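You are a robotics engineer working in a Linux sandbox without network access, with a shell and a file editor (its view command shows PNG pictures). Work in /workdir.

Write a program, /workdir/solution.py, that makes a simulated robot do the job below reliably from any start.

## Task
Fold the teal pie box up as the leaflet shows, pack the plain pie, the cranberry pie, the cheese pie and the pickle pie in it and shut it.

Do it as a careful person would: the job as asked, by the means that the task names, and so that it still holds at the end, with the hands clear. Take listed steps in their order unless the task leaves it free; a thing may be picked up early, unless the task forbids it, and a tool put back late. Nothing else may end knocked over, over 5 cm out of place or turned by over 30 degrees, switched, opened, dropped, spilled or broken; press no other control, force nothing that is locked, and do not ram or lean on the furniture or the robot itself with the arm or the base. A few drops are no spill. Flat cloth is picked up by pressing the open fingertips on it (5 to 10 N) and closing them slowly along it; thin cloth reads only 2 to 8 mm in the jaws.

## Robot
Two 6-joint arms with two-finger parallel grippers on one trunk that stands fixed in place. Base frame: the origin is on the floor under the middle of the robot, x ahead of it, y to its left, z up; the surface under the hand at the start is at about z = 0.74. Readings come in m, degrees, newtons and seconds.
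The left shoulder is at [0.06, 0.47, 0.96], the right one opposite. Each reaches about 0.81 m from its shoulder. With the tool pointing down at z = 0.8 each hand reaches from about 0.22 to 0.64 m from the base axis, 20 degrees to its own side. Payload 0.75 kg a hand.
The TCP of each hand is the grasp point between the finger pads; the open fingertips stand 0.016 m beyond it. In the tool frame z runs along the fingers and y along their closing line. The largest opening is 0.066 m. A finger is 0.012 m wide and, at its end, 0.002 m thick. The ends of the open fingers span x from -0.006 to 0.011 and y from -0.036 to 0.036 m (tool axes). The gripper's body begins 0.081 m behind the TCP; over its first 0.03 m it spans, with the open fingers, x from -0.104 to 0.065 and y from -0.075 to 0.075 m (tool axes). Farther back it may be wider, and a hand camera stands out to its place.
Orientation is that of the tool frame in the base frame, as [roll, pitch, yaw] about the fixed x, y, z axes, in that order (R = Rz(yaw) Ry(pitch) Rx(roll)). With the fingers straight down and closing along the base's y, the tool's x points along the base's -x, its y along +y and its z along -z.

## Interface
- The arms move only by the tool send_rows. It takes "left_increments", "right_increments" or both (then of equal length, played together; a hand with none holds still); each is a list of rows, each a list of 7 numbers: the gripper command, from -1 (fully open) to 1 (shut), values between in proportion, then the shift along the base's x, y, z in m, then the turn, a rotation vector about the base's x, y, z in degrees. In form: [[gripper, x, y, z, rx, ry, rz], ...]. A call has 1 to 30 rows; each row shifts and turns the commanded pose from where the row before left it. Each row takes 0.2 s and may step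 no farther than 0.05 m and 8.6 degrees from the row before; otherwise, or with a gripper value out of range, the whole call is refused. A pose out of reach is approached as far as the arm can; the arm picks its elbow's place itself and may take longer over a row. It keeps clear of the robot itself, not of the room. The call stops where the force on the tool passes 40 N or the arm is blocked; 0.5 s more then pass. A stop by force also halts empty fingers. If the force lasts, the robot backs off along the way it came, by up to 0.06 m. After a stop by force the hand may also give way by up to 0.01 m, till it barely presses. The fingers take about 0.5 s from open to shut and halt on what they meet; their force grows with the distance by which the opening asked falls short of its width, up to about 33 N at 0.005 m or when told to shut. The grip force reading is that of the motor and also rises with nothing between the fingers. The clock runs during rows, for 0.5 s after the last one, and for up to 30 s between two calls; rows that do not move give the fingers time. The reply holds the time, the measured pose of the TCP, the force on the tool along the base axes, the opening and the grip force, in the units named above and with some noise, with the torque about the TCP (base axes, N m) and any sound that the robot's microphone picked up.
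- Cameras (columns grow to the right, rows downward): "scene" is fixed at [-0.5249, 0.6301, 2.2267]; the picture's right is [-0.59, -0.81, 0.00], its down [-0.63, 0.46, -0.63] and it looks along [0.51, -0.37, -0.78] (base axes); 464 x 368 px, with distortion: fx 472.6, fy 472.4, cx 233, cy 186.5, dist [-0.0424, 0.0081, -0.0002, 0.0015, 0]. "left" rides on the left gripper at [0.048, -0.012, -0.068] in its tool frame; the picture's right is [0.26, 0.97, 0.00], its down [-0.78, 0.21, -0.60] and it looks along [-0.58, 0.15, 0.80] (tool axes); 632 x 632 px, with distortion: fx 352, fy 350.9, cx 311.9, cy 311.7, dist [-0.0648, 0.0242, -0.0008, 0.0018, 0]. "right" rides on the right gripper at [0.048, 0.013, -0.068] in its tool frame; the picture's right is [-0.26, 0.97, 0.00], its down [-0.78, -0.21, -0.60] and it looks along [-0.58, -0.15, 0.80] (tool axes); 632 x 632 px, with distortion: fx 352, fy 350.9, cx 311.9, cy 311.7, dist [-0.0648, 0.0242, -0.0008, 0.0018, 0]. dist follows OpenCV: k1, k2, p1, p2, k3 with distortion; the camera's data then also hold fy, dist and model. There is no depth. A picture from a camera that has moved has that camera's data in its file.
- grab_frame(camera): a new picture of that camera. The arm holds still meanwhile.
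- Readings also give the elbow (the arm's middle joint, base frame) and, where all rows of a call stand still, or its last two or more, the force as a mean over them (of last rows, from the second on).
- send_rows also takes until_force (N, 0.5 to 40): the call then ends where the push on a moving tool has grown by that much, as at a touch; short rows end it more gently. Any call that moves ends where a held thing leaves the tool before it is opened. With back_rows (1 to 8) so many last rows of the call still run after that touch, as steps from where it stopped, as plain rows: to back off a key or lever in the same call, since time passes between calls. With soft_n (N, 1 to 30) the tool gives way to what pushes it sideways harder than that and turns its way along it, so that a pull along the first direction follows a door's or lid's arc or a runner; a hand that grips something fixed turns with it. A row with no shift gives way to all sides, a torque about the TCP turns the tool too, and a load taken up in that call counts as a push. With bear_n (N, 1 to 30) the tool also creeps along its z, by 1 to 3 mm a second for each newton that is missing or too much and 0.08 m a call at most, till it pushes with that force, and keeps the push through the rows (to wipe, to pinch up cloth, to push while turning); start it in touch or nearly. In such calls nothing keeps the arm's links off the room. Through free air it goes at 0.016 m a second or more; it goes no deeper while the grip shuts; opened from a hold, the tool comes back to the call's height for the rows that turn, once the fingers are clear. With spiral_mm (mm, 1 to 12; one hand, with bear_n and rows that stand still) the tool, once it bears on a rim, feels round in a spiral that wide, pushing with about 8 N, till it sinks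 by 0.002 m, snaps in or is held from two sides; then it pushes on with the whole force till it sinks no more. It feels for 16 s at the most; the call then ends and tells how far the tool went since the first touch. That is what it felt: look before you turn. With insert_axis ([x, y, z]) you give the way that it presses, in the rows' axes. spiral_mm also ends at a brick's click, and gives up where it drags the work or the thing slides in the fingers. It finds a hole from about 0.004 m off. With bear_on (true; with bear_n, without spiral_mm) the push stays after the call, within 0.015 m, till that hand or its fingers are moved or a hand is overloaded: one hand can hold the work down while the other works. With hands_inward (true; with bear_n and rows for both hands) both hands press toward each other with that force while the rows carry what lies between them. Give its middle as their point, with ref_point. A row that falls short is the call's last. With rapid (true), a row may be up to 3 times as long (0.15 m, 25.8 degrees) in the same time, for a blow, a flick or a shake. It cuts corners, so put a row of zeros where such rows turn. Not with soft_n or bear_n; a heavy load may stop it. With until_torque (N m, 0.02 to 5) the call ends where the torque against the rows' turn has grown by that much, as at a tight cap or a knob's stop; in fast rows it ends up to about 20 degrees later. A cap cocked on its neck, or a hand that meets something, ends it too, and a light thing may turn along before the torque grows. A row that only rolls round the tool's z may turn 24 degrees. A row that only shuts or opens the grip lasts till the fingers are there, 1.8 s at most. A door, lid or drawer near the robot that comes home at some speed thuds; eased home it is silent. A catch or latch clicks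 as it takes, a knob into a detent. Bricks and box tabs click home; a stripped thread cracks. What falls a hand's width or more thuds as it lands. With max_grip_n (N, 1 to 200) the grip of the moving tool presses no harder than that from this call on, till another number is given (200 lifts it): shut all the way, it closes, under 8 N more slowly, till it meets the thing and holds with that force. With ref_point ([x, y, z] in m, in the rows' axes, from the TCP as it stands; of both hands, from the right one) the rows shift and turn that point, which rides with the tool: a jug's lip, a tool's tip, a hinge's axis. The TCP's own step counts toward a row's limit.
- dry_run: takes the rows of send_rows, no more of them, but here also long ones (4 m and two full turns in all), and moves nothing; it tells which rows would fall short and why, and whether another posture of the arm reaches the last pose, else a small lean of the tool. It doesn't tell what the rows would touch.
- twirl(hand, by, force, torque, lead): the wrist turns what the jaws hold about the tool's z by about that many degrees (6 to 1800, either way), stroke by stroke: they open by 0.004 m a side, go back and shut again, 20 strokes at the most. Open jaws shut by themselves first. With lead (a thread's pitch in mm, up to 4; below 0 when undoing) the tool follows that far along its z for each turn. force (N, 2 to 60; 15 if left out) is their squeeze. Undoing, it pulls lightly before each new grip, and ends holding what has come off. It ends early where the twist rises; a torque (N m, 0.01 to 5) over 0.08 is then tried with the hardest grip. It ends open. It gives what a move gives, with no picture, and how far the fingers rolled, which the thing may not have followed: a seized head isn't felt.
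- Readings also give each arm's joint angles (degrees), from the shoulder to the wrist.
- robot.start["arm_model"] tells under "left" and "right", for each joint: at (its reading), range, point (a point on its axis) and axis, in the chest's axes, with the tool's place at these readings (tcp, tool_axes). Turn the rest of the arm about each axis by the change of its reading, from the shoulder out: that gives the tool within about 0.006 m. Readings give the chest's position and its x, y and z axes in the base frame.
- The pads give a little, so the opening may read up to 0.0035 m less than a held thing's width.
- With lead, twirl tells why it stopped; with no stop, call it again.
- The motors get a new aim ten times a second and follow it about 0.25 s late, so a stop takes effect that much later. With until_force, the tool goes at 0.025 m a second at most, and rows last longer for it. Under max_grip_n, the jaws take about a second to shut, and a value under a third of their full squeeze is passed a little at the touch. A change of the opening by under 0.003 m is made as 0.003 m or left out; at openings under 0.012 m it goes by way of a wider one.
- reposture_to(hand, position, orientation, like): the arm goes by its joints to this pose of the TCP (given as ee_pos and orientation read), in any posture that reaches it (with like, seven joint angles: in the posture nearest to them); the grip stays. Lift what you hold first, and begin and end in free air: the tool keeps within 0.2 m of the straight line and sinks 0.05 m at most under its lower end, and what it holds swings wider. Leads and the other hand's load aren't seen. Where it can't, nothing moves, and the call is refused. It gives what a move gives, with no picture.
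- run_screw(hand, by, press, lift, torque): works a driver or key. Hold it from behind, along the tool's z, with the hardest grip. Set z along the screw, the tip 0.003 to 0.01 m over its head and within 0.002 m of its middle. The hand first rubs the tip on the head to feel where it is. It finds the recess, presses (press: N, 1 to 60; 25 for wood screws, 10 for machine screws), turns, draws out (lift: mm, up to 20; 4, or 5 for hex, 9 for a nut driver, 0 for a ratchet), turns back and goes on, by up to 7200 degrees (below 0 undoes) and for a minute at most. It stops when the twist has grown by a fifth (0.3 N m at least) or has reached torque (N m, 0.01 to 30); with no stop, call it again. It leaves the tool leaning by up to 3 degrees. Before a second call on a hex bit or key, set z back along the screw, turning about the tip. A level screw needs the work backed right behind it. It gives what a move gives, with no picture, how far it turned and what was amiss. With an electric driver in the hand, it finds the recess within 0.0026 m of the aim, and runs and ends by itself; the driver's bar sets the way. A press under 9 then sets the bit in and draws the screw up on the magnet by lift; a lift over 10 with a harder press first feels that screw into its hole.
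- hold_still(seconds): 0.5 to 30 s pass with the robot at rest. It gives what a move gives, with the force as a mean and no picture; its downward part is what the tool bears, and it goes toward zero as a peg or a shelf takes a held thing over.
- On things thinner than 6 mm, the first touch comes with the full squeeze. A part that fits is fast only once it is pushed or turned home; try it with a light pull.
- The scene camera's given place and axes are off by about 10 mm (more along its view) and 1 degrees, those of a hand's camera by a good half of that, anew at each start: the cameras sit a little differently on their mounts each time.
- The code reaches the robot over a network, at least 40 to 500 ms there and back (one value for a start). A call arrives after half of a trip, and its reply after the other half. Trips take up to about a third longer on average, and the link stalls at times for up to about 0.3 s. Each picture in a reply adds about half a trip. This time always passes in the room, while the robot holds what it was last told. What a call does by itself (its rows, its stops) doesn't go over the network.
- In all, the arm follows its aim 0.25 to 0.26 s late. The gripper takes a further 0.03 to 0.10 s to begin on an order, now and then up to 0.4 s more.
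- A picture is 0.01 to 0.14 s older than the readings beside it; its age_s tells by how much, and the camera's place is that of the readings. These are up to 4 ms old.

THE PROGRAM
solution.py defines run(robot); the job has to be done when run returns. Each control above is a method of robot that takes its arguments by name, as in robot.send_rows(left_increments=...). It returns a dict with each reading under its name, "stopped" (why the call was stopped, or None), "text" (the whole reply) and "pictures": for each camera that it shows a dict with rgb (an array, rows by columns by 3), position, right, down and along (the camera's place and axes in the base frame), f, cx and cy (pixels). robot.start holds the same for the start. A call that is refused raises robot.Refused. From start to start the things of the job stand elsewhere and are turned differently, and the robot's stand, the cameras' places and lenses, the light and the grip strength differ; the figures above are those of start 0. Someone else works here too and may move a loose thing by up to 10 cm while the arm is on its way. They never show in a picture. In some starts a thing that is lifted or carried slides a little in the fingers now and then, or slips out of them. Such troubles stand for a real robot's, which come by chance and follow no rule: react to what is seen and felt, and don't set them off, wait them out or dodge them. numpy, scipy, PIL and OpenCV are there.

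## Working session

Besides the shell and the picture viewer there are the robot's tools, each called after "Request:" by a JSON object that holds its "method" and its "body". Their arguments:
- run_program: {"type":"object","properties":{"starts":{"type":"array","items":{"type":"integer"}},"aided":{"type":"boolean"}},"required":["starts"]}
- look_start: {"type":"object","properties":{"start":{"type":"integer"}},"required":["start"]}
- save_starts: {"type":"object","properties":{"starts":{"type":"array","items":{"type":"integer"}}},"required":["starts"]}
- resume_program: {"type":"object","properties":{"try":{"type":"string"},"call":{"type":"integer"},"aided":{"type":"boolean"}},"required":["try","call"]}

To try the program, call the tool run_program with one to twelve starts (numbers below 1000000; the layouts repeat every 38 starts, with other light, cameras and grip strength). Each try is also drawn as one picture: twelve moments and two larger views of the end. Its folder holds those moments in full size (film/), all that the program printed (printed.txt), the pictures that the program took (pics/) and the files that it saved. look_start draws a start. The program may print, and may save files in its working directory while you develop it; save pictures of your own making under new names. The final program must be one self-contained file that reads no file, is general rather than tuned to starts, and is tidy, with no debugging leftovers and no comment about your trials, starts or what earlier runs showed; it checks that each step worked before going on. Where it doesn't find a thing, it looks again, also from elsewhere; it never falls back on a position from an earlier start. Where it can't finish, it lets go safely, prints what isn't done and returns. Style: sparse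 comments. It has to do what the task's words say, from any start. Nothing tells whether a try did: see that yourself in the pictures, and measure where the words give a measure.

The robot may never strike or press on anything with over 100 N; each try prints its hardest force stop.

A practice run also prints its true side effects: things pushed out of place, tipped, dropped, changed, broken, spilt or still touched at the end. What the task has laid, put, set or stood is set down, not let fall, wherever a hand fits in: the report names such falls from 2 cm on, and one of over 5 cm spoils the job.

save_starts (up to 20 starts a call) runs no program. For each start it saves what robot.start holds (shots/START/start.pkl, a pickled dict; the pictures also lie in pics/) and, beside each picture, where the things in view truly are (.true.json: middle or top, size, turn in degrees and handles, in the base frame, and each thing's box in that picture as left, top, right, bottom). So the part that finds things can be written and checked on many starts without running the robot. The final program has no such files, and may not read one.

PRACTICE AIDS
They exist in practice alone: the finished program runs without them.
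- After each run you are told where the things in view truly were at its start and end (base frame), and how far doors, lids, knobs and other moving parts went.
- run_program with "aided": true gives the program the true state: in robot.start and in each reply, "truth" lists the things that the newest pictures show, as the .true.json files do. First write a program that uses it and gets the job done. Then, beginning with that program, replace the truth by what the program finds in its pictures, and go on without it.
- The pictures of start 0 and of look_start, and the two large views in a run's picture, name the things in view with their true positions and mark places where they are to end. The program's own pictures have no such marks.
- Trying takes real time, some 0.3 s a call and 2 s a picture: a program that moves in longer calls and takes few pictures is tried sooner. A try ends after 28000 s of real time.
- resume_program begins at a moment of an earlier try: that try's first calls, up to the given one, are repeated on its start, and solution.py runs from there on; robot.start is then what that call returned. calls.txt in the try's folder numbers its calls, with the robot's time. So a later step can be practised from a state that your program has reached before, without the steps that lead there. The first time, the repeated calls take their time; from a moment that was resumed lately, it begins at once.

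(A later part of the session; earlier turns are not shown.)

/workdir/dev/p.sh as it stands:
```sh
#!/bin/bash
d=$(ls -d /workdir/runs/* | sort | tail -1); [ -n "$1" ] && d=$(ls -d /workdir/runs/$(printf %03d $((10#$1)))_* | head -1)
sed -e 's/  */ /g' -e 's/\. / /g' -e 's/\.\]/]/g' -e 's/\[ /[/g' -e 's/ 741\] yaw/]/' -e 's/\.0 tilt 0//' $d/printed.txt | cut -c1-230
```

```bash
cd /workdir && cat src/70_fold.py
```

```text
# ---------------------------------------------------------------- folding

HOOK_OPENING = 44.0
CREASE_LENGTH = {name: 40.0 if "ear" in name else 160.0 if name[:4] in ("wing", "flap") else 176.0 for name in CREASES}

# A free edge by which a crease is folded: its panel, the way to the crease, places along it with the spots for the
# holding hand, and how far the creases in between give under the load.
Edge = namedtuple("Edge", "crease panel inward places flex")


def rest_after(peak):
    return max(0.6 * (peak - 15), 0.7 * peak - 18, 0)


def side_edge(s):
    return Edge("side" + SIGN[s], "side" + SIGN[s], -s * X, [
        (vec(s * 131.85, y), [(abs(dx - 25) / 60 + (abs(v - y) / 60) ** 2, vec(-s * dx, v))
                              for dx in (10, 40) for v in range(-75, 76, 25) if abs(v - y) <= 80]) for y in (-60, 0, 60)], {})


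def ear_edge(s, ear):
    end = -1 if ear == "fear" else 1
    return Edge("side" + SIGN[s], ear + SIGN[s], -s * X, [
        (vec(s * 130, end * 112), [(abs(dx - 25) / 60 + (110 - y) / 40, vec(-s * dx, end * y))
                                   for dx in (0, 25, 45) for y in (110, 90, 70)])], {ear + SIGN[s]: 28})


def floor_spots(*ys):
    return [(abs(x) / 80 + k / 10, vec(x, y)) for k, y in enumerate(ys) for x in (-25, 0, 25)]


def front_edge(flex):
    return Edge("front", "inner", Y, [(vec(0, -185.3), floor_spots(30, 0, 55))], {"ridge": flex, "inner": flex})


def lid_edge(crease, flex):
    return Edge(crease, "flap", -Y, [(vec(x, 346.2), floor_spots(0, -25, 25, -45)) for x in (0, -30, 30)], flex)


def loaded(box, edge, angle, load=1.0):
    """The carton with an edge's crease at an angle and the creases in between bent by a share of the full load."""
    return box.bent({edge.crease: angle} | {c: box.angles[c] + k * min(load, 1) for c, k in edge.flex.items()})


def pad_cost(box, inward, finger, lean_wanted):
    """How well each tool orientation turns a finger's pad to an edge, leaning back from it like a spatula."""
    pad = -finger * ORIENTATIONS[:, :, 1]
    lean = np.degrees(np.arcsin(pad[:, 2]))
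    askew = np.degrees(np.arccos(np.clip(unit(pad[:, :2]) @ box.way(*inward)[:2], -1, 1)))
    roll = np.degrees(np.arcsin(np.abs(ORIENTATIONS[:, 2, 0])))
    cost = ((lean - lean_wanted) / 16) ** 2 + (askew / 22) ** 2 + (roll / 45) ** 2
    return np.where((lean > 7) & (lean < lean_wanted + 14) & (askew < 26), cost, np.inf)


def crease_force(box, crease, p, bend=60.0):
    """The force at p that holds a crease bent so far beyond its rest."""
    F = box.frames()[crease]
    way = np.cross(F[:3, :3] @ PANELS[crease][2], p - apply(F, vec(*PANELS[crease][1], 0)))
    return way / (way @ way) * CREASE_LENGTH[crease] * np.clip(bend / 36, 0, 1.15)


def nip_stops(box, edge, place, R, finger, top, preload):
    """A fingertip presses on the cut edge of a flat panel and takes it up by friction."""
    inward, start = box.way(*edge.inward), box.angles[edge.crease]
    p = box.point(edge.panel, *place, -CARD / 2)

    def stop(p, push=NO_FORCE, shape=box, way=Z):
        return Stop(standing(R, HOOK_OPENING, finger, p), HOOK_OPENING, push, shape, way)

    down = -Z * (p[2] < TABLE + 2.5)
    stops = [stop(p - inward * 11 + Z * 32), stop(p - inward * 7), stop(p - inward * 7, 3 * down), stop(p, inward + 2 * down),
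             stop(p, inward * preload + 2 * down)]
    for angle in np.linspace(start, top, 8)[1:]:
        shape = loaded(box, edge, angle, (angle - start) / 20)
        p = shape.point(edge.panel, *place, -CARD / 2)
        lift = crease_force(shape, edge.crease, p, 2.4 * (angle - start))
        chord = unit(np.cross(box.way(*PANELS[edge.crease][2]), lift))
        stops.append(stop(p, chord * preload + lift, shape, unit(lift)))
    after = box.bent({c: max(rest_after(shape.angles[c]), box.angles[c]) for c in CREASES})
    return stops + [stop(p, NO_FORCE, shape), stop(p - inward * 20 + Z * 12, NO_FORCE, after)]


def hooked(box, edge, place, R, finger, gap=0.0, depth=13.0):
    """The tool's pose with a finger reaching round a panel's free edge to its outer face."""
    F = box.frames()[edge.panel][:3, :3]
    pad = -finger * R[:, 1]
    share = pad @ F[:, 2] if pad @ F @ edge.inward > 0 else 1.0
    for d in np.arange(depth, -1, -0.7):
        T = touching(box, edge.panel, *(place + edge.inward[:2] * d * share), R, HOOK_OPENING, finger)
        if apply(T, finger_points(HOOK_OPENING))[:, 2].min() > TABLE - 0.3:
            break
    return shifted(T, -box.way(*edge.inward) * gap)


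def hook_stops(box, edge, place, R, finger, peak, depth=13.0):
    """A finger gets behind a panel that stands ajar and folds it to the peak angle. The last four stops let it go."""
    start, pad = box.angles[edge.crease], -finger * R[:, 1]
    up = unit(np.cross(pad, box.way(*PANELS[edge.crease][2])))
    up *= np.sign(up[2])
    first, gap = hooked(box, edge, place, R, finger, 7, depth), box.point(edge.panel, *place)[2] - TABLE - 2.5
    down = -3 * Z * (gap < depth)
    stops = [Stop(shifted(first, up * (depth + 20)), HOOK_OPENING, NO_FORCE, box), Stop(first, HOOK_OPENING, down, box)]
    for angle in np.r_[start, start + 5, np.linspace(start + 12, peak, int((peak - start) / 14) + 1)]:
        shape = loaded(box, edge, angle, (angle - start) / 12)
        F = shape.frames()[edge.panel][:3, :3]
        along = F @ edge.inward
        T = hooked(shape, edge, place, R, finger, depth=np.interp(-pad @ along, [-0.55, 0], [min(gap, depth), depth]))
        force = crease_force(shape, edge.crease, apply(T, fingertip(HOOK_OPENING, finger)), (angle - start + 3) * (1 + (start < 25)))
        force += unit(force) * np.clip(0.5 * (angle - 132), 0, 7) * edge.crease.startswith("side")
        slope = np.clip(1.2 * (pad @ along) / max(pad @ unit(force), 0.05), 0, 2.0)
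        push = force + along * (np.linalg.norm(force) + 0.5) * slope + down * (angle == start)
        stops.append(Stop(T, HOOK_OPENING, push, shape, unit(force)))
    rest = rest_after(peak)
    for angle, load in (((2 * peak + rest) / 3, 0.5), ((peak + 2 * rest) / 3, 0.2), (rest, 0)):
        shape = loaded(box, edge, angle, load)
        T = hooked(shape, edge, place, R, finger, 6 * (angle == rest), depth)
        stops.append(Stop(T, HOOK_OPENING, load * crease_force(shape, edge.crease, apply(T, fingertip(HOOK_OPENING, finger))), shape))
    return stops + [Stop(shifted(stops[-1].T, up * (depth + 25)), HOOK_OPENING, NO_FORCE, shape)]


def pinch_stops(box, edge, place, lean, flip, least, peak, depth=24.0):
    """Both fingers take a panel by its faces and turn it about its crease, which they keep on the table."""
    along = rot(Z * lean) @ edge.inward
    grasp = pose(vec(*place, 0) + edge.inward * depth, np.stack([np.cross(flip * Z, along), flip * Z, along], 1)) @ pose(-fingertip(0))

    def stop(angle, opening, push=NO_FORCE, back=0.0):
        shape, F = box.bent({edge.crease: angle}), box.bent({edge.crease: max(angle, least)}).frames()[edge.panel]
        slip = apply((shape.frames()[edge.panel] - F) @ grasp, fingertip(0))
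        return Stop(shifted(F @ grasp, slip - back * F[:3, :3] @ edge.inward), opening, push, shape)

    start, rest = box.angles[edge.crease], rest_after(peak) + 4
    return [stop(start, 30, back=depth + 18), stop(start, 30), stop(start, 0)] + \
        [stop(a, 0, -Z * 4) for a in np.linspace(max(start, least), peak, 7)] + \
        [stop(a, 0, -Z * 3) for a in np.linspace(peak, rest, 4)[1:]] + [stop(rest, 26), stop(rest, 26, back=depth + 18)]


def ear_spot(ear, reach=40.0, height=15.0):
    return (1 if ear[-1] == "+" else -1) * (86.5 + height), (1 if ear[0] == "b" else -1) * (88.3 + reach)


def ear_cost(box, ear, finger):
    """The fingertip has to meet an ear first: a push high up tips the side in and jams the ear on the floor."""
    ribs = np.array([(x, finger * y, -1) for x in (0.206, -0.362) for y in (0, 0.425)])
    normals = np.array([box.bent({ear: a}).frames()[ear][:3, 2] for a in (0, 35)])
    overhang = np.einsum("nij,rj,ki->nrk", ORIENTATIONS, ribs, normals).max((1, 2))
    facing = -finger * ORIENTATIONS[:, :, 1] @ normals[0]
    tilt = np.degrees(np.arccos(-ORIENTATIONS[:, 2, 2]))
    return np.where((overhang < 0.06) & (facing > 0.6) & (tilt < 43), (tilt / 40) ** 2 + 4 * np.maximum(overhang + 0.05, 0), np.inf)


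def ear_stops(box, ear, R, finger, peak):
    """A finger sweeps an ear round its upright crease."""
    start, rest = box.angles[ear], rest_after(peak)
    up = unit(Z - R[:, 2])

    def stop(angle, load, gap=0.0, lift=0.0):
        shape = box.bent({ear: angle})
        push = load * crease_force(shape, ear, shape.point(ear, *ear_spot(ear)))
        return Stop(shifted(touching(shape, ear, *ear_spot(ear), R, HOOK_OPENING, finger, gap), up * lift), HOOK_OPENING, push, shape)

    return [stop(start, 0, 12, 50), stop(start, 0, 12)] + [stop(a, a > start) for a in np.linspace(start, peak, 9)] + \
        [stop((2 * peak + rest) / 3, 0.5), stop((peak + 2 * rest) / 3, 0), stop(rest, 0, 7), stop(rest, 0, 7, 50)]


def roll_stops(box, u, roll, finger, lean):
    """One finger rolls the inner wall over the front wall; the other backs the front wall up, and the two squeeze."""
    start, rolled = box.angles["front"], box.angles["ridge"] + box.angles["inner"]

    def stop(front, total, load=1.0, gap=0.0, lift=0.0):
        ridge = np.interp(total, [0, rolled, max(rolled + 40, 115), 180], [0, box.angles["ridge"], 70, 90])
        shape = box.bent({"front": front, "ridge": ridge, "inner": total - ridge})
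        tilt = np.interp(total, [100, 165], [lean, 0])
        R = box.T[:3, :3] @ rot(X * tilt) @ rot(Y * roll) @ aim(-Z, -finger * X)
        reach = np.interp(total, [40, 90, 180], [27, 32, 32])
        T = touching(shape, "inner", u, -143.5 - reach, R, 0, finger, gap)
        room = inv(shape.frames()["front"])
        tip = apply(room @ T, fingertip(0))[2]
        opening = np.clip((tip + CARD / 2 + 1) / cos(tilt), 42 * (total < 90), 60)
        T = shifted(T, Z * lift) @ pose(-Y * finger * opening / 2)
        force = load * crease_force(shape, "front" if front < 90 else "inner", apply(T, fingertip(opening, finger)))
        if total > 100:
            force = force * [0, 0, 1]
        return Stop(T, opening, force, shape, shape.frames()["inner"][:3, 2])

    stops = [stop(start, rolled, 0, 8, 42), stop(start, rolled, 0, 8)] + \
        [stop(a, rolled + 13 * (a - start) / (90 - start), (a - start) / (90 - start)) for a in np.linspace(start, 89.9, 4)] + \
        [stop(90, total) for total in np.linspace(rolled + 28, 180, 13)]
    return stops + [stops[-1]._replace(T=stops[-1].T @ pose(-Z * k), opening=24, push=NO_FORCE) for k in (0, 50)]


class Folder(Planner):
    def plan_edge(self, edges, stops, angles, lean, **how):
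        """The best plan, over edges, places, hands and fingers, for a stroke on a free edge."""
        groups, turn = [], self.box.T[:3, :3].T
        for edge in edges:
            for place, spots in edge.places:
                points = [loaded(self.box, edge, a, a != angles[0]).point(edge.panel, *place) for a in angles]
                for hand in HANDS:
                    options = [(cost, finger, lambda box, R=turn @ R, finger=finger, place=place, edge=edge:
                                stops(box, edge, place, box.T[:3, :3] @ R, finger, **how))
                               for finger in (1, -1) for cost, R in self.reachable(
                                   hand, points, pad_cost(self.box, edge.inward, finger, lean), HOOK_OPENING, finger)]
                    groups.append((hand, options, [edge.panel, edge.crease], spots))
        return self.best_of(groups)

    def plan_nip(self, edges, top, preload):
        return self.plan_edge(edges, nip_stops, (0, top), 14, top=top, preload=preload)

    def plan_hook(self, edge, peak, depth=13.0):
        start = self.box.angles[edge.crease]
        return self.plan_edge([edge], hook_stops, (start, (start + peak) / 2, peak), 25, peak=peak, depth=depth)

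    def plan_pinch(self, edge, peak):
        options = [((lean / 60) ** 2 + abs(place[1]) / 150 + max(least - self.box.angles[edge.crease], 0) / 30, 0,
                    lambda box, how=(place, lean, flip, least): pinch_stops(box, edge, *how, peak))
                   for place, _ in edge.places for lean in range(-45, 46, 15) for flip in (1, -1) for least in (0, 60, 72)]
        return self.best_of([(hand, options, [edge.panel], None, 30) for hand in HANDS])

    def plan_ear(self, ear, peak):
        turn, end = self.box.T[:3, :3].T, np.sign(ear_spot(ear)[1])
        points = [self.box.bent({ear: a}).point(ear, *ear_spot(ear)) for a in (0, 70, peak)]
        spots = floor_spots(-end * 20, -end * 50) + (floor_spots(90) if end < 0 else [])
        return self.best_of([(hand, [(k, finger, lambda box, R=turn @ R, finger=finger: ear_stops(box, ear, box.T[:3, :3] @ R, finger, peak))
                                     for finger in (1, -1) for k, R in self.reachable(
                                         hand, points, ear_cost(self.box, ear, finger), HOOK_OPENING, finger)], [ear], spots)
                             for hand in HANDS])

    def plan_roll(self):
        options = [((roll / 30) ** 2 + abs(u) / 30 + abs(lean - 22) / 20, finger, lambda box, how=(u, roll, finger, lean): roll_stops(box, *how))
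                   for u in (0, -20, 20) for roll in range(-40, 41, 10) for finger in (1, -1) for lean in (22, 12)]
        return self.best_of([(hand, options, ["front", "ridge", "inner"], floor_spots(50, 25, 75)) for hand in HANDS])

    def begin(self, plan):
        """Gets ready for a stroke, looks where the carton is and returns the stops."""
        self.take_up(plan)
        self.observe(plan.hand)
        return plan.stops(self.box)

    def bail_out(self, hand):
        arm = self[hand]
        self.stroke(hand, [Stop(shifted(arm.T, Z * k), arm.grip, NO_FORCE, None) for k in (10, 40)])

    def nip(self, plan):
        stops = self.begin(plan)
        for part in (stops[1:3], stops[3:4], stops[4:5]):
            self.stroke(plan.hand, part, step=3.5)
        if self.drive(plan.hand, stops[5:-2], step=3, follow=True):
            self.stroke(plan.hand, stops[-2:])
            self.box = stops[-1].box
        else:
            self.bail_out(plan.hand)
        self.observe(plan.hand)

    def hook(self, plan, seconds):
        stops = self.begin(plan)
        self.stroke(plan.hand, stops[1:2])
        if self.drive(plan.hand, stops[2:-4] + stops[-5:-4]):
            self.pause(seconds)
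            self.stroke(plan.hand, stops[-4:], step=7)
            self.box = stops[-1].box
        else:
            self.bail_out(plan.hand)
        self.observe(plan.hand)

    def pinch(self, plan, seconds):
        stops = self.begin(plan)
        self.stroke(plan.hand, stops[:2])
        self.grip(plan.hand, 0, 3)
        self.stroke(plan.hand, stops[3:-5])
        self.trace(plan.hand)
        self.pause(seconds)
        self.stroke(plan.hand, stops[-5:-2], step=7, turn=5)
        self.grip(plan.hand, 26, 3)
        self.stroke(plan.hand, stops[-1:])
        self.box = stops[-1].box
        self.observe(plan.hand)

    def sweep(self, plan, seconds):
        stops = self.begin(plan)
        self.stroke(plan.hand, stops[:-4])
        self.trace(plan.hand)
        self.pause(seconds)
        self.stroke(plan.hand, stops[-4:], step=7)
        self.box = stops[-1].box
        self.observe(plan.hand)

    def roll(self, plan):
        stops = self.begin(plan)
        self.stroke(plan.hand, stops[:2])
        for stop in stops[2:-2]:
            self.stroke(plan.hand, [stop], step=3)
            if stop.box.angles["front"] == 90 and stop.box.angles['ridge']+stop.box.angles['inner']>120: self.trace(plan.hand, f"T {stop.box.angles['ridge']+stop.box.angles['inner']:.0f} open {self[plan.hand].opening:.0f}/{stop.opening:.0f}")
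            if self[plan.hand].lag[2] < -7:
                self.stroke(plan.hand, [Stop(shifted(self[plan.hand].T, self.box.way(0, -y, z)), 42, NO_FORCE, None) for y, z in ((0, 0), (10, 25), (30, 55))])
                self.observe(plan.hand)
                return False
        self.grip(plan.hand, 0, 4)
        self.trace(plan.hand, f"open {self[plan.hand].opening:.0f}")
        self.stroke(plan.hand, stops[-2:-1])
        self.grip(plan.hand, 24, 2)
        self.stroke(plan.hand, stops[-1:])
        self.box = stops[-1].box
        self.observe(plan.hand)
        return True
```

```bash
cd /workdir && cat src/10_geometry.py src/20_carton.py src/38_room.py
```

```text
"""Folds the teal pie box, packs the four pies and shuts the lid.

Lengths are in mm and angles in degrees unless a name says otherwise. Poses are 4x4 matrices.
The box frame has its origin on the table under the middle of the floor panel and y towards the lid.
"""
import re
from collections import namedtuple

import cv2
import numpy as np
from scipy.ndimage import map_coordinates
from scipy.spatial.transform import Rotation

TABLE = 740.0
HANDS = ("left", "right")
X, Y, Z = np.eye(3)


class Trouble(Exception):
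    """A step did not work and could not be mended."""


class Stopped(Trouble):
    """The robot cut a move short."""


def vec(*a):
    return np.array(a, float)


def unit(v):
    v = np.asarray(v, float)
    return v / (np.linalg.norm(v, axis=-1, keepdims=True) + 1e-12)


def sin(a):
    return np.sin(np.radians(a))


def cos(a):
    return np.cos(np.radians(a))


def atan(y, x):
    return np.degrees(np.arctan2(y, x))


def wrap(a):
    return (a + 180.0) % 360.0 - 180.0


def rot(v):
    return cv2.Rodrigues(np.radians(np.asarray(v, float)))[0]


def rotvec(R):
    return Rotation.from_matrix(R[:3, :3]).as_rotvec(degrees=True)


def pose(p=(0, 0, 0), R=np.eye(3)):
    T = np.eye(4)
    T[:3, :3], T[:3, 3] = R, p
    return T


def inv(T):
    return pose(-T[:3, :3].T @ T[:3, 3], T[:3, :3].T)


def apply(T, p):
    return np.asarray(p, float) @ T[:3, :3].T + T[:3, 3]


def about(point, v):
    R = rot(v)
    return pose(point - R @ point, R)


def nudge(d):
    return pose(d[:3], rot(d[3:]))


def blend(A, B, t):
    return pose(A[:3, 3] * (1 - t) + B[:3, 3] * t, rot(rotvec(B[:3, :3] @ A[:3, :3].T) * t) @ A[:3, :3])


def aim(along, x_hint):
    """The tool orientation whose fingers point along a direction, with its x as near as can be to x_hint."""
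    z = unit(along)
    y = unit(np.cross(z, x_hint))
    return np.stack([np.cross(y, z), y, z], 1)


def slant(heading, tilt):
    return vec(sin(tilt) * cos(heading), sin(tilt) * sin(heading), -cos(tilt))


# ---------------------------------------------------------------- arm kinematics

SHOULDER = {"left": vec(60, 470, 960), "right": vec(60, -470, 960)}
JOINT_SIGN = {"left": vec(-1, 1, 1, -1, 1, -1), "right": np.ones(6)}
JOINT_LOW, JOINT_HIGH = vec(-175, -104, 2, -175, -105, -175), vec(175, 70, 178, 175, 126, 175)
JOINT_AXES = (Z, Y, Y, Z, Y, Z)
LINKS = (vec(0, 0, 0), vec(0, 0, 0), vec(59.55, 0, 300), vec(0, 0, 200), vec(0, 0, 100), vec(0, 0, 104.7))
FLANGE_TO_TCP = 95.0
UPPER_ARM, FOREARM, WRIST_TO_TCP = float(np.hypot(59.55, 300)), 300.0, 199.7


def chain(hand, q):
    """The frames of the six joints and of the TCP."""
    T, frames = pose(SHOULDER[hand]), []
    for link, axis, angle in zip(LINKS, JOINT_AXES, q):
        T = T @ pose(link, rot(axis * angle))
        frames.append(T)
    return frames + [T @ pose(Z * FLANGE_TO_TCP)]


def forward(hand, q):
    return chain(hand, q)[-1]


def jacobian(hand, q):
    """TCP shift (mm) and turn (rad) for each joint's turn (rad)."""
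    frames = chain(hand, q)
    axes = np.array([T[:3, :3] @ a for T, a in zip(frames, JOINT_AXES)])
    arms = frames[-1][:3, 3] - np.array([T[:3, 3] for T in frames[:6]])
    return np.vstack([np.cross(axes, arms).T, axes.T])


def inverse(hand, T, near=None):
    """Joint angles for a TCP pose, limits not applied; with near, the wrist posture closest to it."""
    w = T[:3, 3] - WRIST_TO_TCP * T[:3, 2] - SHOULDER[hand]
    d = min(np.linalg.norm(w), UPPER_ARM + FOREARM - 1e-6)
    bend = np.degrees(np.arccos(np.clip((d * d - UPPER_ARM ** 2 - FOREARM ** 2) / (2 * UPPER_ARM * FOREARM), -1, 1)))
    offset = atan(59.55, 300)
    q1 = atan(w[1], w[0])
    q2 = atan(np.hypot(w[0], w[1]), w[2]) - atan(FOREARM * sin(bend), UPPER_ARM + FOREARM * cos(bend)) - offset
    q3 = bend + offset
    W = (rot(Z * q1) @ rot(Y * (q2 + q3))).T @ T[:3, :3]
    q = vec(q1, q2, q3, atan(W[1, 2], W[0, 2]), atan(np.hypot(W[0, 2], W[1, 2]), W[2, 2]), atan(W[2, 1], -W[2, 0]))
    if near is None:
        return q
    options = [near + wrap(o - near) for o in (q, q * [1, 1, 1, 1, -1, 1] + [0, 0, 0, 180, 0, 180])]
    return min(options, key=lambda o: np.abs(o - near).sum())


def joint_margin(q):
    """Degrees left before a joint limit or the stretched elbow."""
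    return min((q - JOINT_LOW).min(), (JOINT_HIGH - q).min(), q[2] - 24.0)
# ---------------------------------------------------------------- the carton

CARD = 2.7


def _mirrored(half):
    return half + [(-x, y) for x, y in reversed(half)]


# name: parent, a point on the crease, the axis that folds it up, outline in the flat blank
PANELS = {
    "floor": (None, (0, 0), Z, _mirrored([(86.5, -91.5), (86.5, 91.5)])),
    "front": ("floor", (0, -91.6), -X, _mirrored([(88.3, -136.7), (88.3, -100), (86.5, -91.5)])),
    "ridge": ("front", (0, -136.7), -X, _mirrored([(84.1, -143.5), (84.4, -136.7)])),
    "inner": ("ridge", (0, -143.5), -X, _mirrored([(81.6, -185.3), (84.1, -143.5)])),
    "back": ("floor", (0, 91.5), X, _mirrored([(86.5, 91.5), (86.5, 136.4)])),
    "lid": ("back", (0, 136.4), X, _mirrored([(82.1, 136.4), (82.1, 309.6)])),
    "flap": ("lid", (0, 309.6), X, _mirrored([(77, 309.6), (65, 346.2)])),
}
SIGN = {1: "+", -1: "-"}
for _s, _n in SIGN.items():
    for _name, _parent, _pivot, _axis, _outline in (
        ("side", "floor", (86.5, 0), -_s * Y, [(86.5, -88.3), (131.85, -88.3), (131.85, 88.3), (86.5, 88.3)]),
        ("fear", "side" + _n, (110, -88.3), -X, [(90.5, -145.6), (120, -145.6), (130.1, -126), (130.1, -88.3), (90.5, -88.3)]),
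        ("bear", "side" + _n, (110, 88.3), X, [(90.2, 88.3), (129.8, 88.3), (129.8, 121.5), (120, 141.8), (90.2, 141.8)]),
        ("wing", "lid", (82.1, 223), -_s * Y,
         [(82.1, 143.5), (89, 145.3), (96, 149.6), (105, 159), (118.7, 183), (118.7, 290), (82.1, 303)]),
        ("tab", "inner", (48, -185.3), Z, [(31.5, -188.3), (64, -188.3), (65.5, -185.3), (30, -185.3)]),
    ):
        PANELS[_name + _n] = (_parent, (_s * _pivot[0], _pivot[1]), _axis, [(_s * x, y) for x, y in _outline][::_s])
NAMES = list(PANELS)
CREASES = [n for n in NAMES if n != "floor" and not n.startswith("tab")]
OUTLINES = [np.array(PANELS[n][3], float) for n in NAMES]


def _moves(crease, name):
    return name is not None and (name == crease or _moves(crease, PANELS[name][0]))


MOVED_BY = np.array([[_moves(c, n) for c in CREASES] for n in NAMES])


def _edge_samples(step=3.5):
    points, normals, owner = [], [], []
    for i, outline in enumerate(OUTLINES):
        for a, b in zip(outline, np.roll(outline, -1, 0)):
            length = np.linalg.norm(b - a)
            for t in np.linspace(2, length - 2, max(int(length / step), 1)) if length > 6 else ():
                points.append([*(a + (b - a) * t / length), 0])
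                normals.append(vec(b[1] - a[1], a[0] - b[0], 0) / length)
                owner.append(i)
    return np.array(points), np.array(normals), np.array(owner)


EDGE_POINTS, EDGE_NORMALS, EDGE_OWNER = _edge_samples()
EDGE_LINES = [np.c_[n := unit((np.roll(o, -1, 0) - o)[:, ::-1] * [1, -1]), -(n * o).sum(1)] for o in OUTLINES]
EDGE_CUT = ~np.any([((EDGE_POINTS + EDGE_NORMALS)[:, :2] @ k[:, :2].T + k[:, 2] < 0).all(1) for k in EDGE_LINES], 0)


class Carton:
    """Where the box lies and how far each crease is folded."""

    def __init__(self, x, y, yaw, angles=None):
        self.T = pose((x, y, TABLE), rot(Z * yaw))
        self.angles = dict.fromkeys(CREASES, 0.0) | (angles or {})
        self.shape = None

    def bent(self, angles=None):
        twin = Carton(0, 0, 0, self.angles | (angles or {}))
        twin.T = self.T.copy()
        return twin

    def moved(self, T):
        twin = self.bent()
        twin.T = T
        return twin

    @property
    def yaw(self):
        return atan(self.T[1, 0], self.T[0, 0])

    def at(self, *p):
        return apply(self.T, vec(*p))

    def way(self, *v):
        return self.T[:3, :3] @ vec(*v)

    def frames(self):
        """For each panel, the map from the flat blank's mid-plane to the room."""
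        if self.shape is None:
            self.shape = {}
            for name, (parent, pivot, axis, _) in PANELS.items():
                self.shape[name] = pose(Z * CARD / 2) if parent is None else \
                    self.shape[parent] @ about(vec(*pivot, 0), axis * self.angles.get(name, 0.0))
        return {name: self.T @ T for name, T in self.shape.items()}

    def lying(self):
        """The panels that lie on the table."""
        return [name for (name, T), outline in zip(self.frames().items(), OUTLINES)
                if (outline @ T[2, :2] + T[2, 3]).max() < TABLE + 9]

    def point(self, name, x, y, z=0.0):
        return apply(self.frames()[name], vec(x, y, z))


def first_hit(frames, origin, rays, grow=0.0):
    """How far along each ray the nearest panel lies (inf for none), and which one it is."""
    best, which = np.full(len(rays), np.inf), np.full(len(rays), -1)
    for i, (T, lines) in enumerate(zip(frames, EDGE_LINES)):
        o, d = (origin - T[:3, 3]) @ T[:3, :3], rays @ T[:3, :3]
        for face in (CARD / 2, -CARD / 2):
            t = (face - o[2]) / np.where(np.abs(d[:, 2]) < 1e-9, 1e-9, d[:, 2])
            inside = ((o[:2] + d[:, :2] * t[:, None]) @ lines[:, :2].T + lines[:, 2] < grow).all(1)
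            hit = inside & (t > 0) & (t < best)
            best[hit], which[hit] = t[hit], i
    return best, which
# ---------------------------------------------------------------- keeping clear

def chains(hand, Q):
    """The frames of the joints and of the TCP for many sets of joint angles at once."""
    Q = np.atleast_2d(Q)
    T, frames = np.tile(pose(SHOULDER[hand]), (len(Q), 1, 1)), []
    for j, (link, axis) in enumerate(zip(LINKS, JOINT_AXES)):
        a, b = (0, 1) if axis[2] else (2, 0)
        step = np.tile(pose(link), (len(Q), 1, 1))
        step[:, a, a] = step[:, b, b] = cos(Q[:, j])
        step[:, b, a], step[:, a, b] = sin(Q[:, j]), -sin(Q[:, j])
        T = T @ step
        frames.append(T)
    return np.stack(frames + [T @ pose(Z * FLANGE_TO_TCP)], 1)


def inverses(hand, T):
    """Joint angles for many TCP poses at once."""
    w = T[..., :3, 3] - WRIST_TO_TCP * T[..., :3, 2] - SHOULDER[hand]
    bend = np.degrees(np.arccos(np.clip(((w * w).sum(-1) - UPPER_ARM ** 2 - FOREARM ** 2) / (2 * UPPER_ARM * FOREARM), -1, 1)))
    q1, q3 = atan(w[..., 1], w[..., 0]), bend + atan(59.55, 300)
    q2 = atan(np.hypot(w[..., 0], w[..., 1]), w[..., 2]) - atan(FOREARM * sin(bend), UPPER_ARM + FOREARM * cos(bend)) - atan(59.55, 300)
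    forearm = Rotation.from_euler("ZY", np.stack([q1, q2 + q3], -1).reshape(-1, 2), degrees=True).as_matrix()
    W = forearm.reshape(*q1.shape, 3, 3).swapaxes(-1, -2) @ T[..., :3, :3]
    return np.stack([q1, q2, q3, atan(W[..., 1, 2], W[..., 0, 2]), atan(np.hypot(W[..., 0, 2], W[..., 1, 2]), W[..., 2, 2]),
                     atan(W[..., 2, 1], -W[..., 2, 0])], -1)


def poses(p, R):
    T = np.zeros((*np.broadcast_shapes(p.shape[:-1], R.shape[:-2]), 4, 4))
    T[..., :3, :3], T[..., :3, 3], T[..., 3, 3] = R, p, 1
    return T


def ease(Q):
    """Degrees left before a joint limit, the stretched elbow or the straight wrist."""
    return np.minimum(Q - vec(-175, -104, 24, -150, 15, -170), vec(175, 70, 178, 150, 126, 170) - Q).min(-1)


def finger_hull(depths):
    return np.array([(x, y, TIP_Z - d) for d in depths for x in (-1.7 - 0.362 * d, 7.9 + 0.206 * d)
                     for y in (0, TIP_THICK + 0.425 * min(d, 63))])


HULL, FINE_HULL = finger_hull((0, 5, 11, 17, 24, 32, 41, 51, 63, 78)), finger_hull(np.arange(0, 60, 0.7))


def finger_points(opening, fingers=(-1, 1), hull=HULL):
    """Points on the fingers' edges, in the tool frame."""
    return np.vstack([(hull + Y * opening / 2) * [1, s, 1] for s in fingers])


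# frame, centre and radius of the balls that stand for the arm
BALLS = [(1, (0, 0, z), 42) for z in (0, 75, 150, 225, 300)] + [(2, (0, 0, z), 38) for z in (0, 55, 110, 165, 220, 260, 300)] + [
    (6, (0, 0, -165), 36), (6, (0, 0, -128), 38), (6, (-80, 0, -108), 26), (6, (-48, 0, -122), 24), (6, (44, 0, -98), 23),
    (6, (48, 0, -74), 12)] + [(6, (0, y, -101), 21) for y in (-57, -29, 0, 29, 57)] + [
    (6, (x, y, -86), 5) for x in (-14, 14) for y in (-73, 73)] + [
    (6, (x, y, -88), 5) for x in (-99, -65, 62) for y in (-18, 18)]
BALL_FRAME, BALL_CENTRE, BALL_RADIUS = (np.array(c) for c in zip(*BALLS))
ON_HAND, BULKY = BALL_FRAME == 6, np.flatnonzero(BALL_RADIUS > 20)[9:]
COARSE = np.r_[3:len(BALLS), len(BALLS) + np.flatnonzero(np.tile(np.isin(TIP_Z - HULL[:, 2], (0, 24, 51, 78)), 2))]


def body(hand, Q, opening):
    """Centres and radii of the balls and finger points for each set of true joint angles."""
    tips = finger_points(opening)
    F = chains(hand, Q)[:, np.r_[BALL_FRAME, [6] * len(tips)]]
    return np.einsum("nkij,kj->nki", F[..., :3, :3], np.vstack([BALL_CENTRE, tips])) + F[..., :3, 3], \
        np.r_[BALL_RADIUS, np.zeros(len(tips))]


def block(T, low, high):
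    """An obstacle: a box between two corners in the frame T."""
    low, high = vec(*low), vec(*high)
    return inv(T @ pose((low + high) / 2)), (high - low) / 2


def panel_blocks(carton, skip=()):
    return [block(T, (*outline.min(0), -CARD / 2), (*outline.max(0), CARD / 2))
            for (name, T), outline in zip(carton.frames().items(), OUTLINES) if name not in skip and name[:3] != "tab"]


def gap_to_blocks(P, radius, blocks):
    gap = np.full(P.shape[:-1], np.inf)
    for T, half in blocks:
        d = np.abs(apply(T, P)) - half
        gap = np.minimum(gap, np.linalg.norm(np.maximum(d, 0), axis=-1) + np.minimum(d.max(-1), 0))
    return gap - radius


def gap_between(P, radius, others, other_radius):
    d2 = (P * P).sum(-1)[..., None] + (others * others).sum(-1) - 2 * P @ others.T
    return (np.sqrt(np.maximum(d2, 0)) - other_radius).min(-1) - radius


PLATFORM = block(np.eye(4), (-400, -700, 0), (177, 700, 840))
```

```bash
cd /workdir && cat dev/off.py dev/exp/util.py dev/devlog.py dev/build.py && dev/p.sh 52 | head -20
```

```text
"""offline planning test: loads a checkpoint without a robot"""
exec(open('/workdir/dev/lib.py').read())
import base64,time
def offline(ck,start=27):
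    global RESUME
    r,name=ck.split(':'); d=_g.glob(f'/workdir/runs/{r if "_" in r else "%03d_"%int(r)}*')[0]
    if name.isdigit():
        L=open(d+'/log.pkl','rb')
        while (e:=pickle.load(L))['n']!=int(name): pass
        b=e['note']['state']
    else: b=open(d+f'/ck_{name}.pkl','rb').read()
    RESUME=base64.b64encode(b).decode()
    exec(open('/workdir/dev/devlog.py').read(),globals()); exec(open('/workdir/dev/exp/util.py').read(),globals())
    class R: start=pickle.load(open(f'/workdir/shots/27/start.pkl','rb')); Refused=Exception
    os.chdir('/tmp'); return start27(R())
import time as _t
def lagof(c,h): return inv(c.box.T)[:3,:3]@c[h].lag
def desc(c,plan):
    if plan is None: return print('no plan')
    s=plan.stops(c.box); T=inv(c.box.T)@s[1].T; Q=c.joints_along(plan.hand,s); hold=plan.hold; I=lambda v:np.round(v).astype(int).tolist()
    print(f'PLAN {plan.cost:.2f} {plan.hand} at {I(T[:3,3])} z {I(T[:3,2]*100)} y {I(T[:3,1]*100)} ease {-1 if Q is None else ease(Q).min():.0f}', '' if hold is None else f'hold {I(hold[:2,3])} z {I(hold[:3,2]*100)} y {I(hold[:2,1]*100)}')
class Dev(globals().get('Job',Packer)):
    def observe(c,hand,*a,**k):
        v=c.look(hand); t=c.robot.truth
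        ang={k:t[n]['now'] for k,n in TNAME.items() if n in t and t[n]['n']==c.robot.n}
        b,(T,),info=fit_carton([v],c.box.bent(ang),(1.0,0.2),(8.0,4.0),{k:3.0 for k,a in c.box.bent(ang).angles.items() if abs(a)>5},reaches=WIDE_SEARCH)
        print(c.robot.n,' see',hand[0],b.T[:2,3],round(b.yaw,1),f"{info['hits']}/{info['sought']}",'||',tangles(c))
        c.box=b.bent(c.box.angles|ang) if info['hits']>40 else c.box.bent(ang)
    verbose=True
    def trace(c,hand,tag=''):
        if c.verbose: tr(c,hand,f'  {tag} lag {lagof(c,hand)} F {np.linalg.norm(c[hand].force):.0f}')
    def take_up(c,plan): desc(c,plan); super().take_up(plan)
def tr(c,cam,tag=''):
    c.look(cam); print(c.robot.n,tag,'||',tangles(c))
def start27(robot,cls=None):
    c=begin(robot,cls or Dev)
    if len(c.fixtures)==1:
        c.fixtures=[PLATFORM,block(pose((415,-309,TABLE),rot(Z*100)),(-95,-95,0),(95,95,8)),block(pose((415,-309,TABLE),rot(Z*100)),(-72,-72,0),(72,72,37)),
                    block(pose((560,60,TABLE),rot(Z*-8)@rot(Y*35)),(0,-220,0),(50,220,320))]
    return c
def low(c,h,q=None):
    P=apply(inv(c.box.T)@(c[h].T if q is None else c[h].pose_at(q)),finger_points(c[h].opening)); return P[P[:,2].argmin()]
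import pickle as _pk, base64 as _b64
np.set_printoptions(precision=1, suppress=True, linewidth=200)
class Logged:
    def __init__(s, robot):
        s.robot, s.start, s.Refused, s.f, s.n, s.truth, s.note = robot, robot.start, robot.Refused, open('log.pkl', 'wb'), 0, {}, None
        s.put('start', {}, robot.start)
    def put(s, name, kw, r):
        for t in r.get('truth', []) or []: s.truth[t['name'].replace('teal pie box ', '')] = dict(t, n=s.n)
        r = dict(r); r['pictures'] = {k: dict(c, rgb=cv2.imencode('.png', c['rgb'])[1].ravel()) for k, c in r.get('pictures', {}).items()}
        _pk.dump(dict(name=name, kw=kw, reply=r, n=s.n, note=s.note() if s.note else None), s.f); s.f.flush()
    def __getattr__(s, name):
        def call(**kw):
            r = getattr(s.robot, name)(**kw); s.n += 1; s.put(name, kw, r)
            for l in r["text"].splitlines():
                if not l.startswith(("left","right","clock","chest","taken","truth")): print(s.n,"!",l[:110])
            return r
        return call
def _state(c):
    d={k:v for k,v in c.__dict__.items() if k not in ('robot','arms','box')}
    d['arms']={h:dict(c[h].__dict__) for h in HANDS}; d['box']=None if c.box is None else (c.box.T,dict(c.box.angles)); d['n']=c.robot.n; d['truth']=c.robot.truth
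    return d
def ckpt(c,name):
    _pk.dump(_state(c),open(f'ck_{name}.pkl','wb')); print('CKPT',name,c.robot.n)
def begin(robot,cls=None):
    robot=Logged(robot); c=(cls or Cell)(robot)
    if RESUME:
        d=_pk.loads(_b64.b64decode(RESUME)); robot.n=d.pop('n'); robot.truth=d.pop('truth')
        for h,a in d.pop('arms').items(): c[h].__dict__.update(a)
        if 'left_ee_pos' in robot.start:
            if robot.start.get('clock',0)>0: [c[h].update(robot.start) for h in HANDS]
        T,ang=d.pop('box'); c.box=Carton(0,0,0,ang); c.box.T=T; d.pop('verbose',0); c.__dict__.update(d)
    robot.note=lambda:dict(state=_pk.dumps(_state(c)),box=None if c.box is None else (c.box.T.copy(),dict(c.box.angles)),**{h:dict(errors=c[h].errors,mount=c[h].mount,aimed=c[h].aimed,command=c[h].command) for h in HANDS})
    return c
TNAME={'side-':'left side','side+':'right side','fear-':'left front ear','fear+':'right front ear','bear-':'left back ear','bear+':'right back ear','front':'front wall','ridge':'wall top','inner':'inner wall','back':'back wall','lid':'lid','wing-':'left lid wing','wing+':'right lid wing','flap':'lid flap'}
_LAST={}
def tangles(c):
    """only what changed"""
    t=c.robot.truth; n=c.robot.n
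    b=t.get('teal pie box'); now={k:round(t[v]['now']) for k,v in TNAME.items() if v in t and t[v]['n']==n}
    if b and b['n']==n: now['box']=f"{b['centre'][0]*1000:.0f},{b['centre'][1]*1000:.0f},{b['yaw']:.0f}{'/%d'%b['tilt'] if b['tilt'] else ''}"
    out=' '.join(f'{k}={v}' for k,v in now.items() if _LAST.get(k,0)!=v); _LAST.update(now); return out
FING={}
def show(c,tag,cam=None):
    if cam: c.look(cam)
    s=' | '.join(f"{h[0]} tip {apply(inv(c.box.T),c[h].tip(FING.get(h,0)))} lag {inv(c.box.T)[:3,:3]@apply(c[h].goal-c[h].T,Z*TIP_Z)} F {inv(c.box.T)[:3,:3]@c[h].force}" for h in HANDS if np.abs(c[h].aimed-PARK).max()>1)
    print(c.robot.n,tag,s,'||',tangles(c) if cam else '')
"""build.py [EXP [RUN:CKPT]]"""
import sys, glob, base64, pickle
parts=[open(f).read() for f in sorted(glob.glob('/workdir/src/*.py'))]
if len(sys.argv)>1:
    res=''
    if len(sys.argv)>2:
        r,name=sys.argv[2].split(':'); f=glob.glob(f'/workdir/runs/{r if "_" in r else "%03d_"%int(r)}*')[0]
        if name.isdigit():
            L=open(f+'/log.pkl','rb')
            while (e:=pickle.load(L))['n']!=int(name): pass
            b=e['note']['state']
        else: b=open(f+f'/ck_{name}.pkl','rb').read()
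        res=base64.b64encode(b).decode()
        print('resume',f,'call',pickle.loads(b)['n'])
    parts.append(f'RESUME="{res}"\n'+open('/workdir/dev/devlog.py').read()); parts.append(open('/workdir/dev/exp/util.py').read()); parts.append(open(f'/workdir/dev/exp/{sys.argv[1]}.py').read())
open('/workdir/solution.py','w').write('\n\n'.join(p.rstrip('\n')+'\n' for p in parts))
compile(open('/workdir/solution.py').read(),'solution.py','exec')
PLAN 1.03 left at [-80, 194, 174] z [22, -69, -69] y [77, 56, -32] ease 6 hold [-1, 5] z [11, 39, -91] y [97, -26]
491 see l [397.6 53.6] 0.2 207/290 || side-=89 side+=89 fear-=90 bear-=85 front=89 ridge=81 inner=98 back=44 lid=16 wing-=73 box=397,50,0
495 73 tips [-59.1 -6.6] [-96 24.4] 44 16 73 48/48
498 81 tips [-53.8 -6.6] [-90.5 24.9] 44 16 82 48/49
501 89 tips [-52.1 -6.7] [-84.5 25.1] 44 16 94 45/46
504 97 tips [-53.6 -7 ] [-81.7 25.4] 44 16 100 43/43
507 105 tips [-55.3 -5.2] [-77.8 24.2] 44 16 109 37/39
510 114 tips [-56.8 -5.6] [-75.7 22.9] 44 16 114 34/34
511 ! stopped in row 3 (left hand): the held thing left the tool; the commanded pose is now the measured one
514 122 tips [-57.8 -4.2] [-71.8 20.6] 43 20 122 28/30
517 130 tips [-56.2 -4.1] [-67.6 19.9] 45 16 132 27/26
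518 ! stopped in row 2 (left hand): the held thing left the tool; the commanded pose is now the measured one
521 138 tips [-57.9 -3.5] [-65.5 16.2] 44 17 138 21/22
522 ! stopped in row 2 (left hand): the held thing left the tool; the commanded pose is now the measured one
523 ! stopped in row 2 (left hand): the held thing left the tool; the commanded pose is now the measured one
526 146 tips [-58.2 -3.6] [-63.3 13.5] 43 19 144 18/18
527 ! stopped in row 2 (left hand): the held thing left the tool; the commanded pose is now the measured one
530 154 tips [-58.4 -3.4] [-61.4 9.6] 45 16 154 13/14
531 ! stopped in row 2 (left hand): the held thing left the tool; the commanded pose is now the measured one
532 ! stopped in row 2 (left hand): the held thing left the tool; the commanded pose is now the measured one
```

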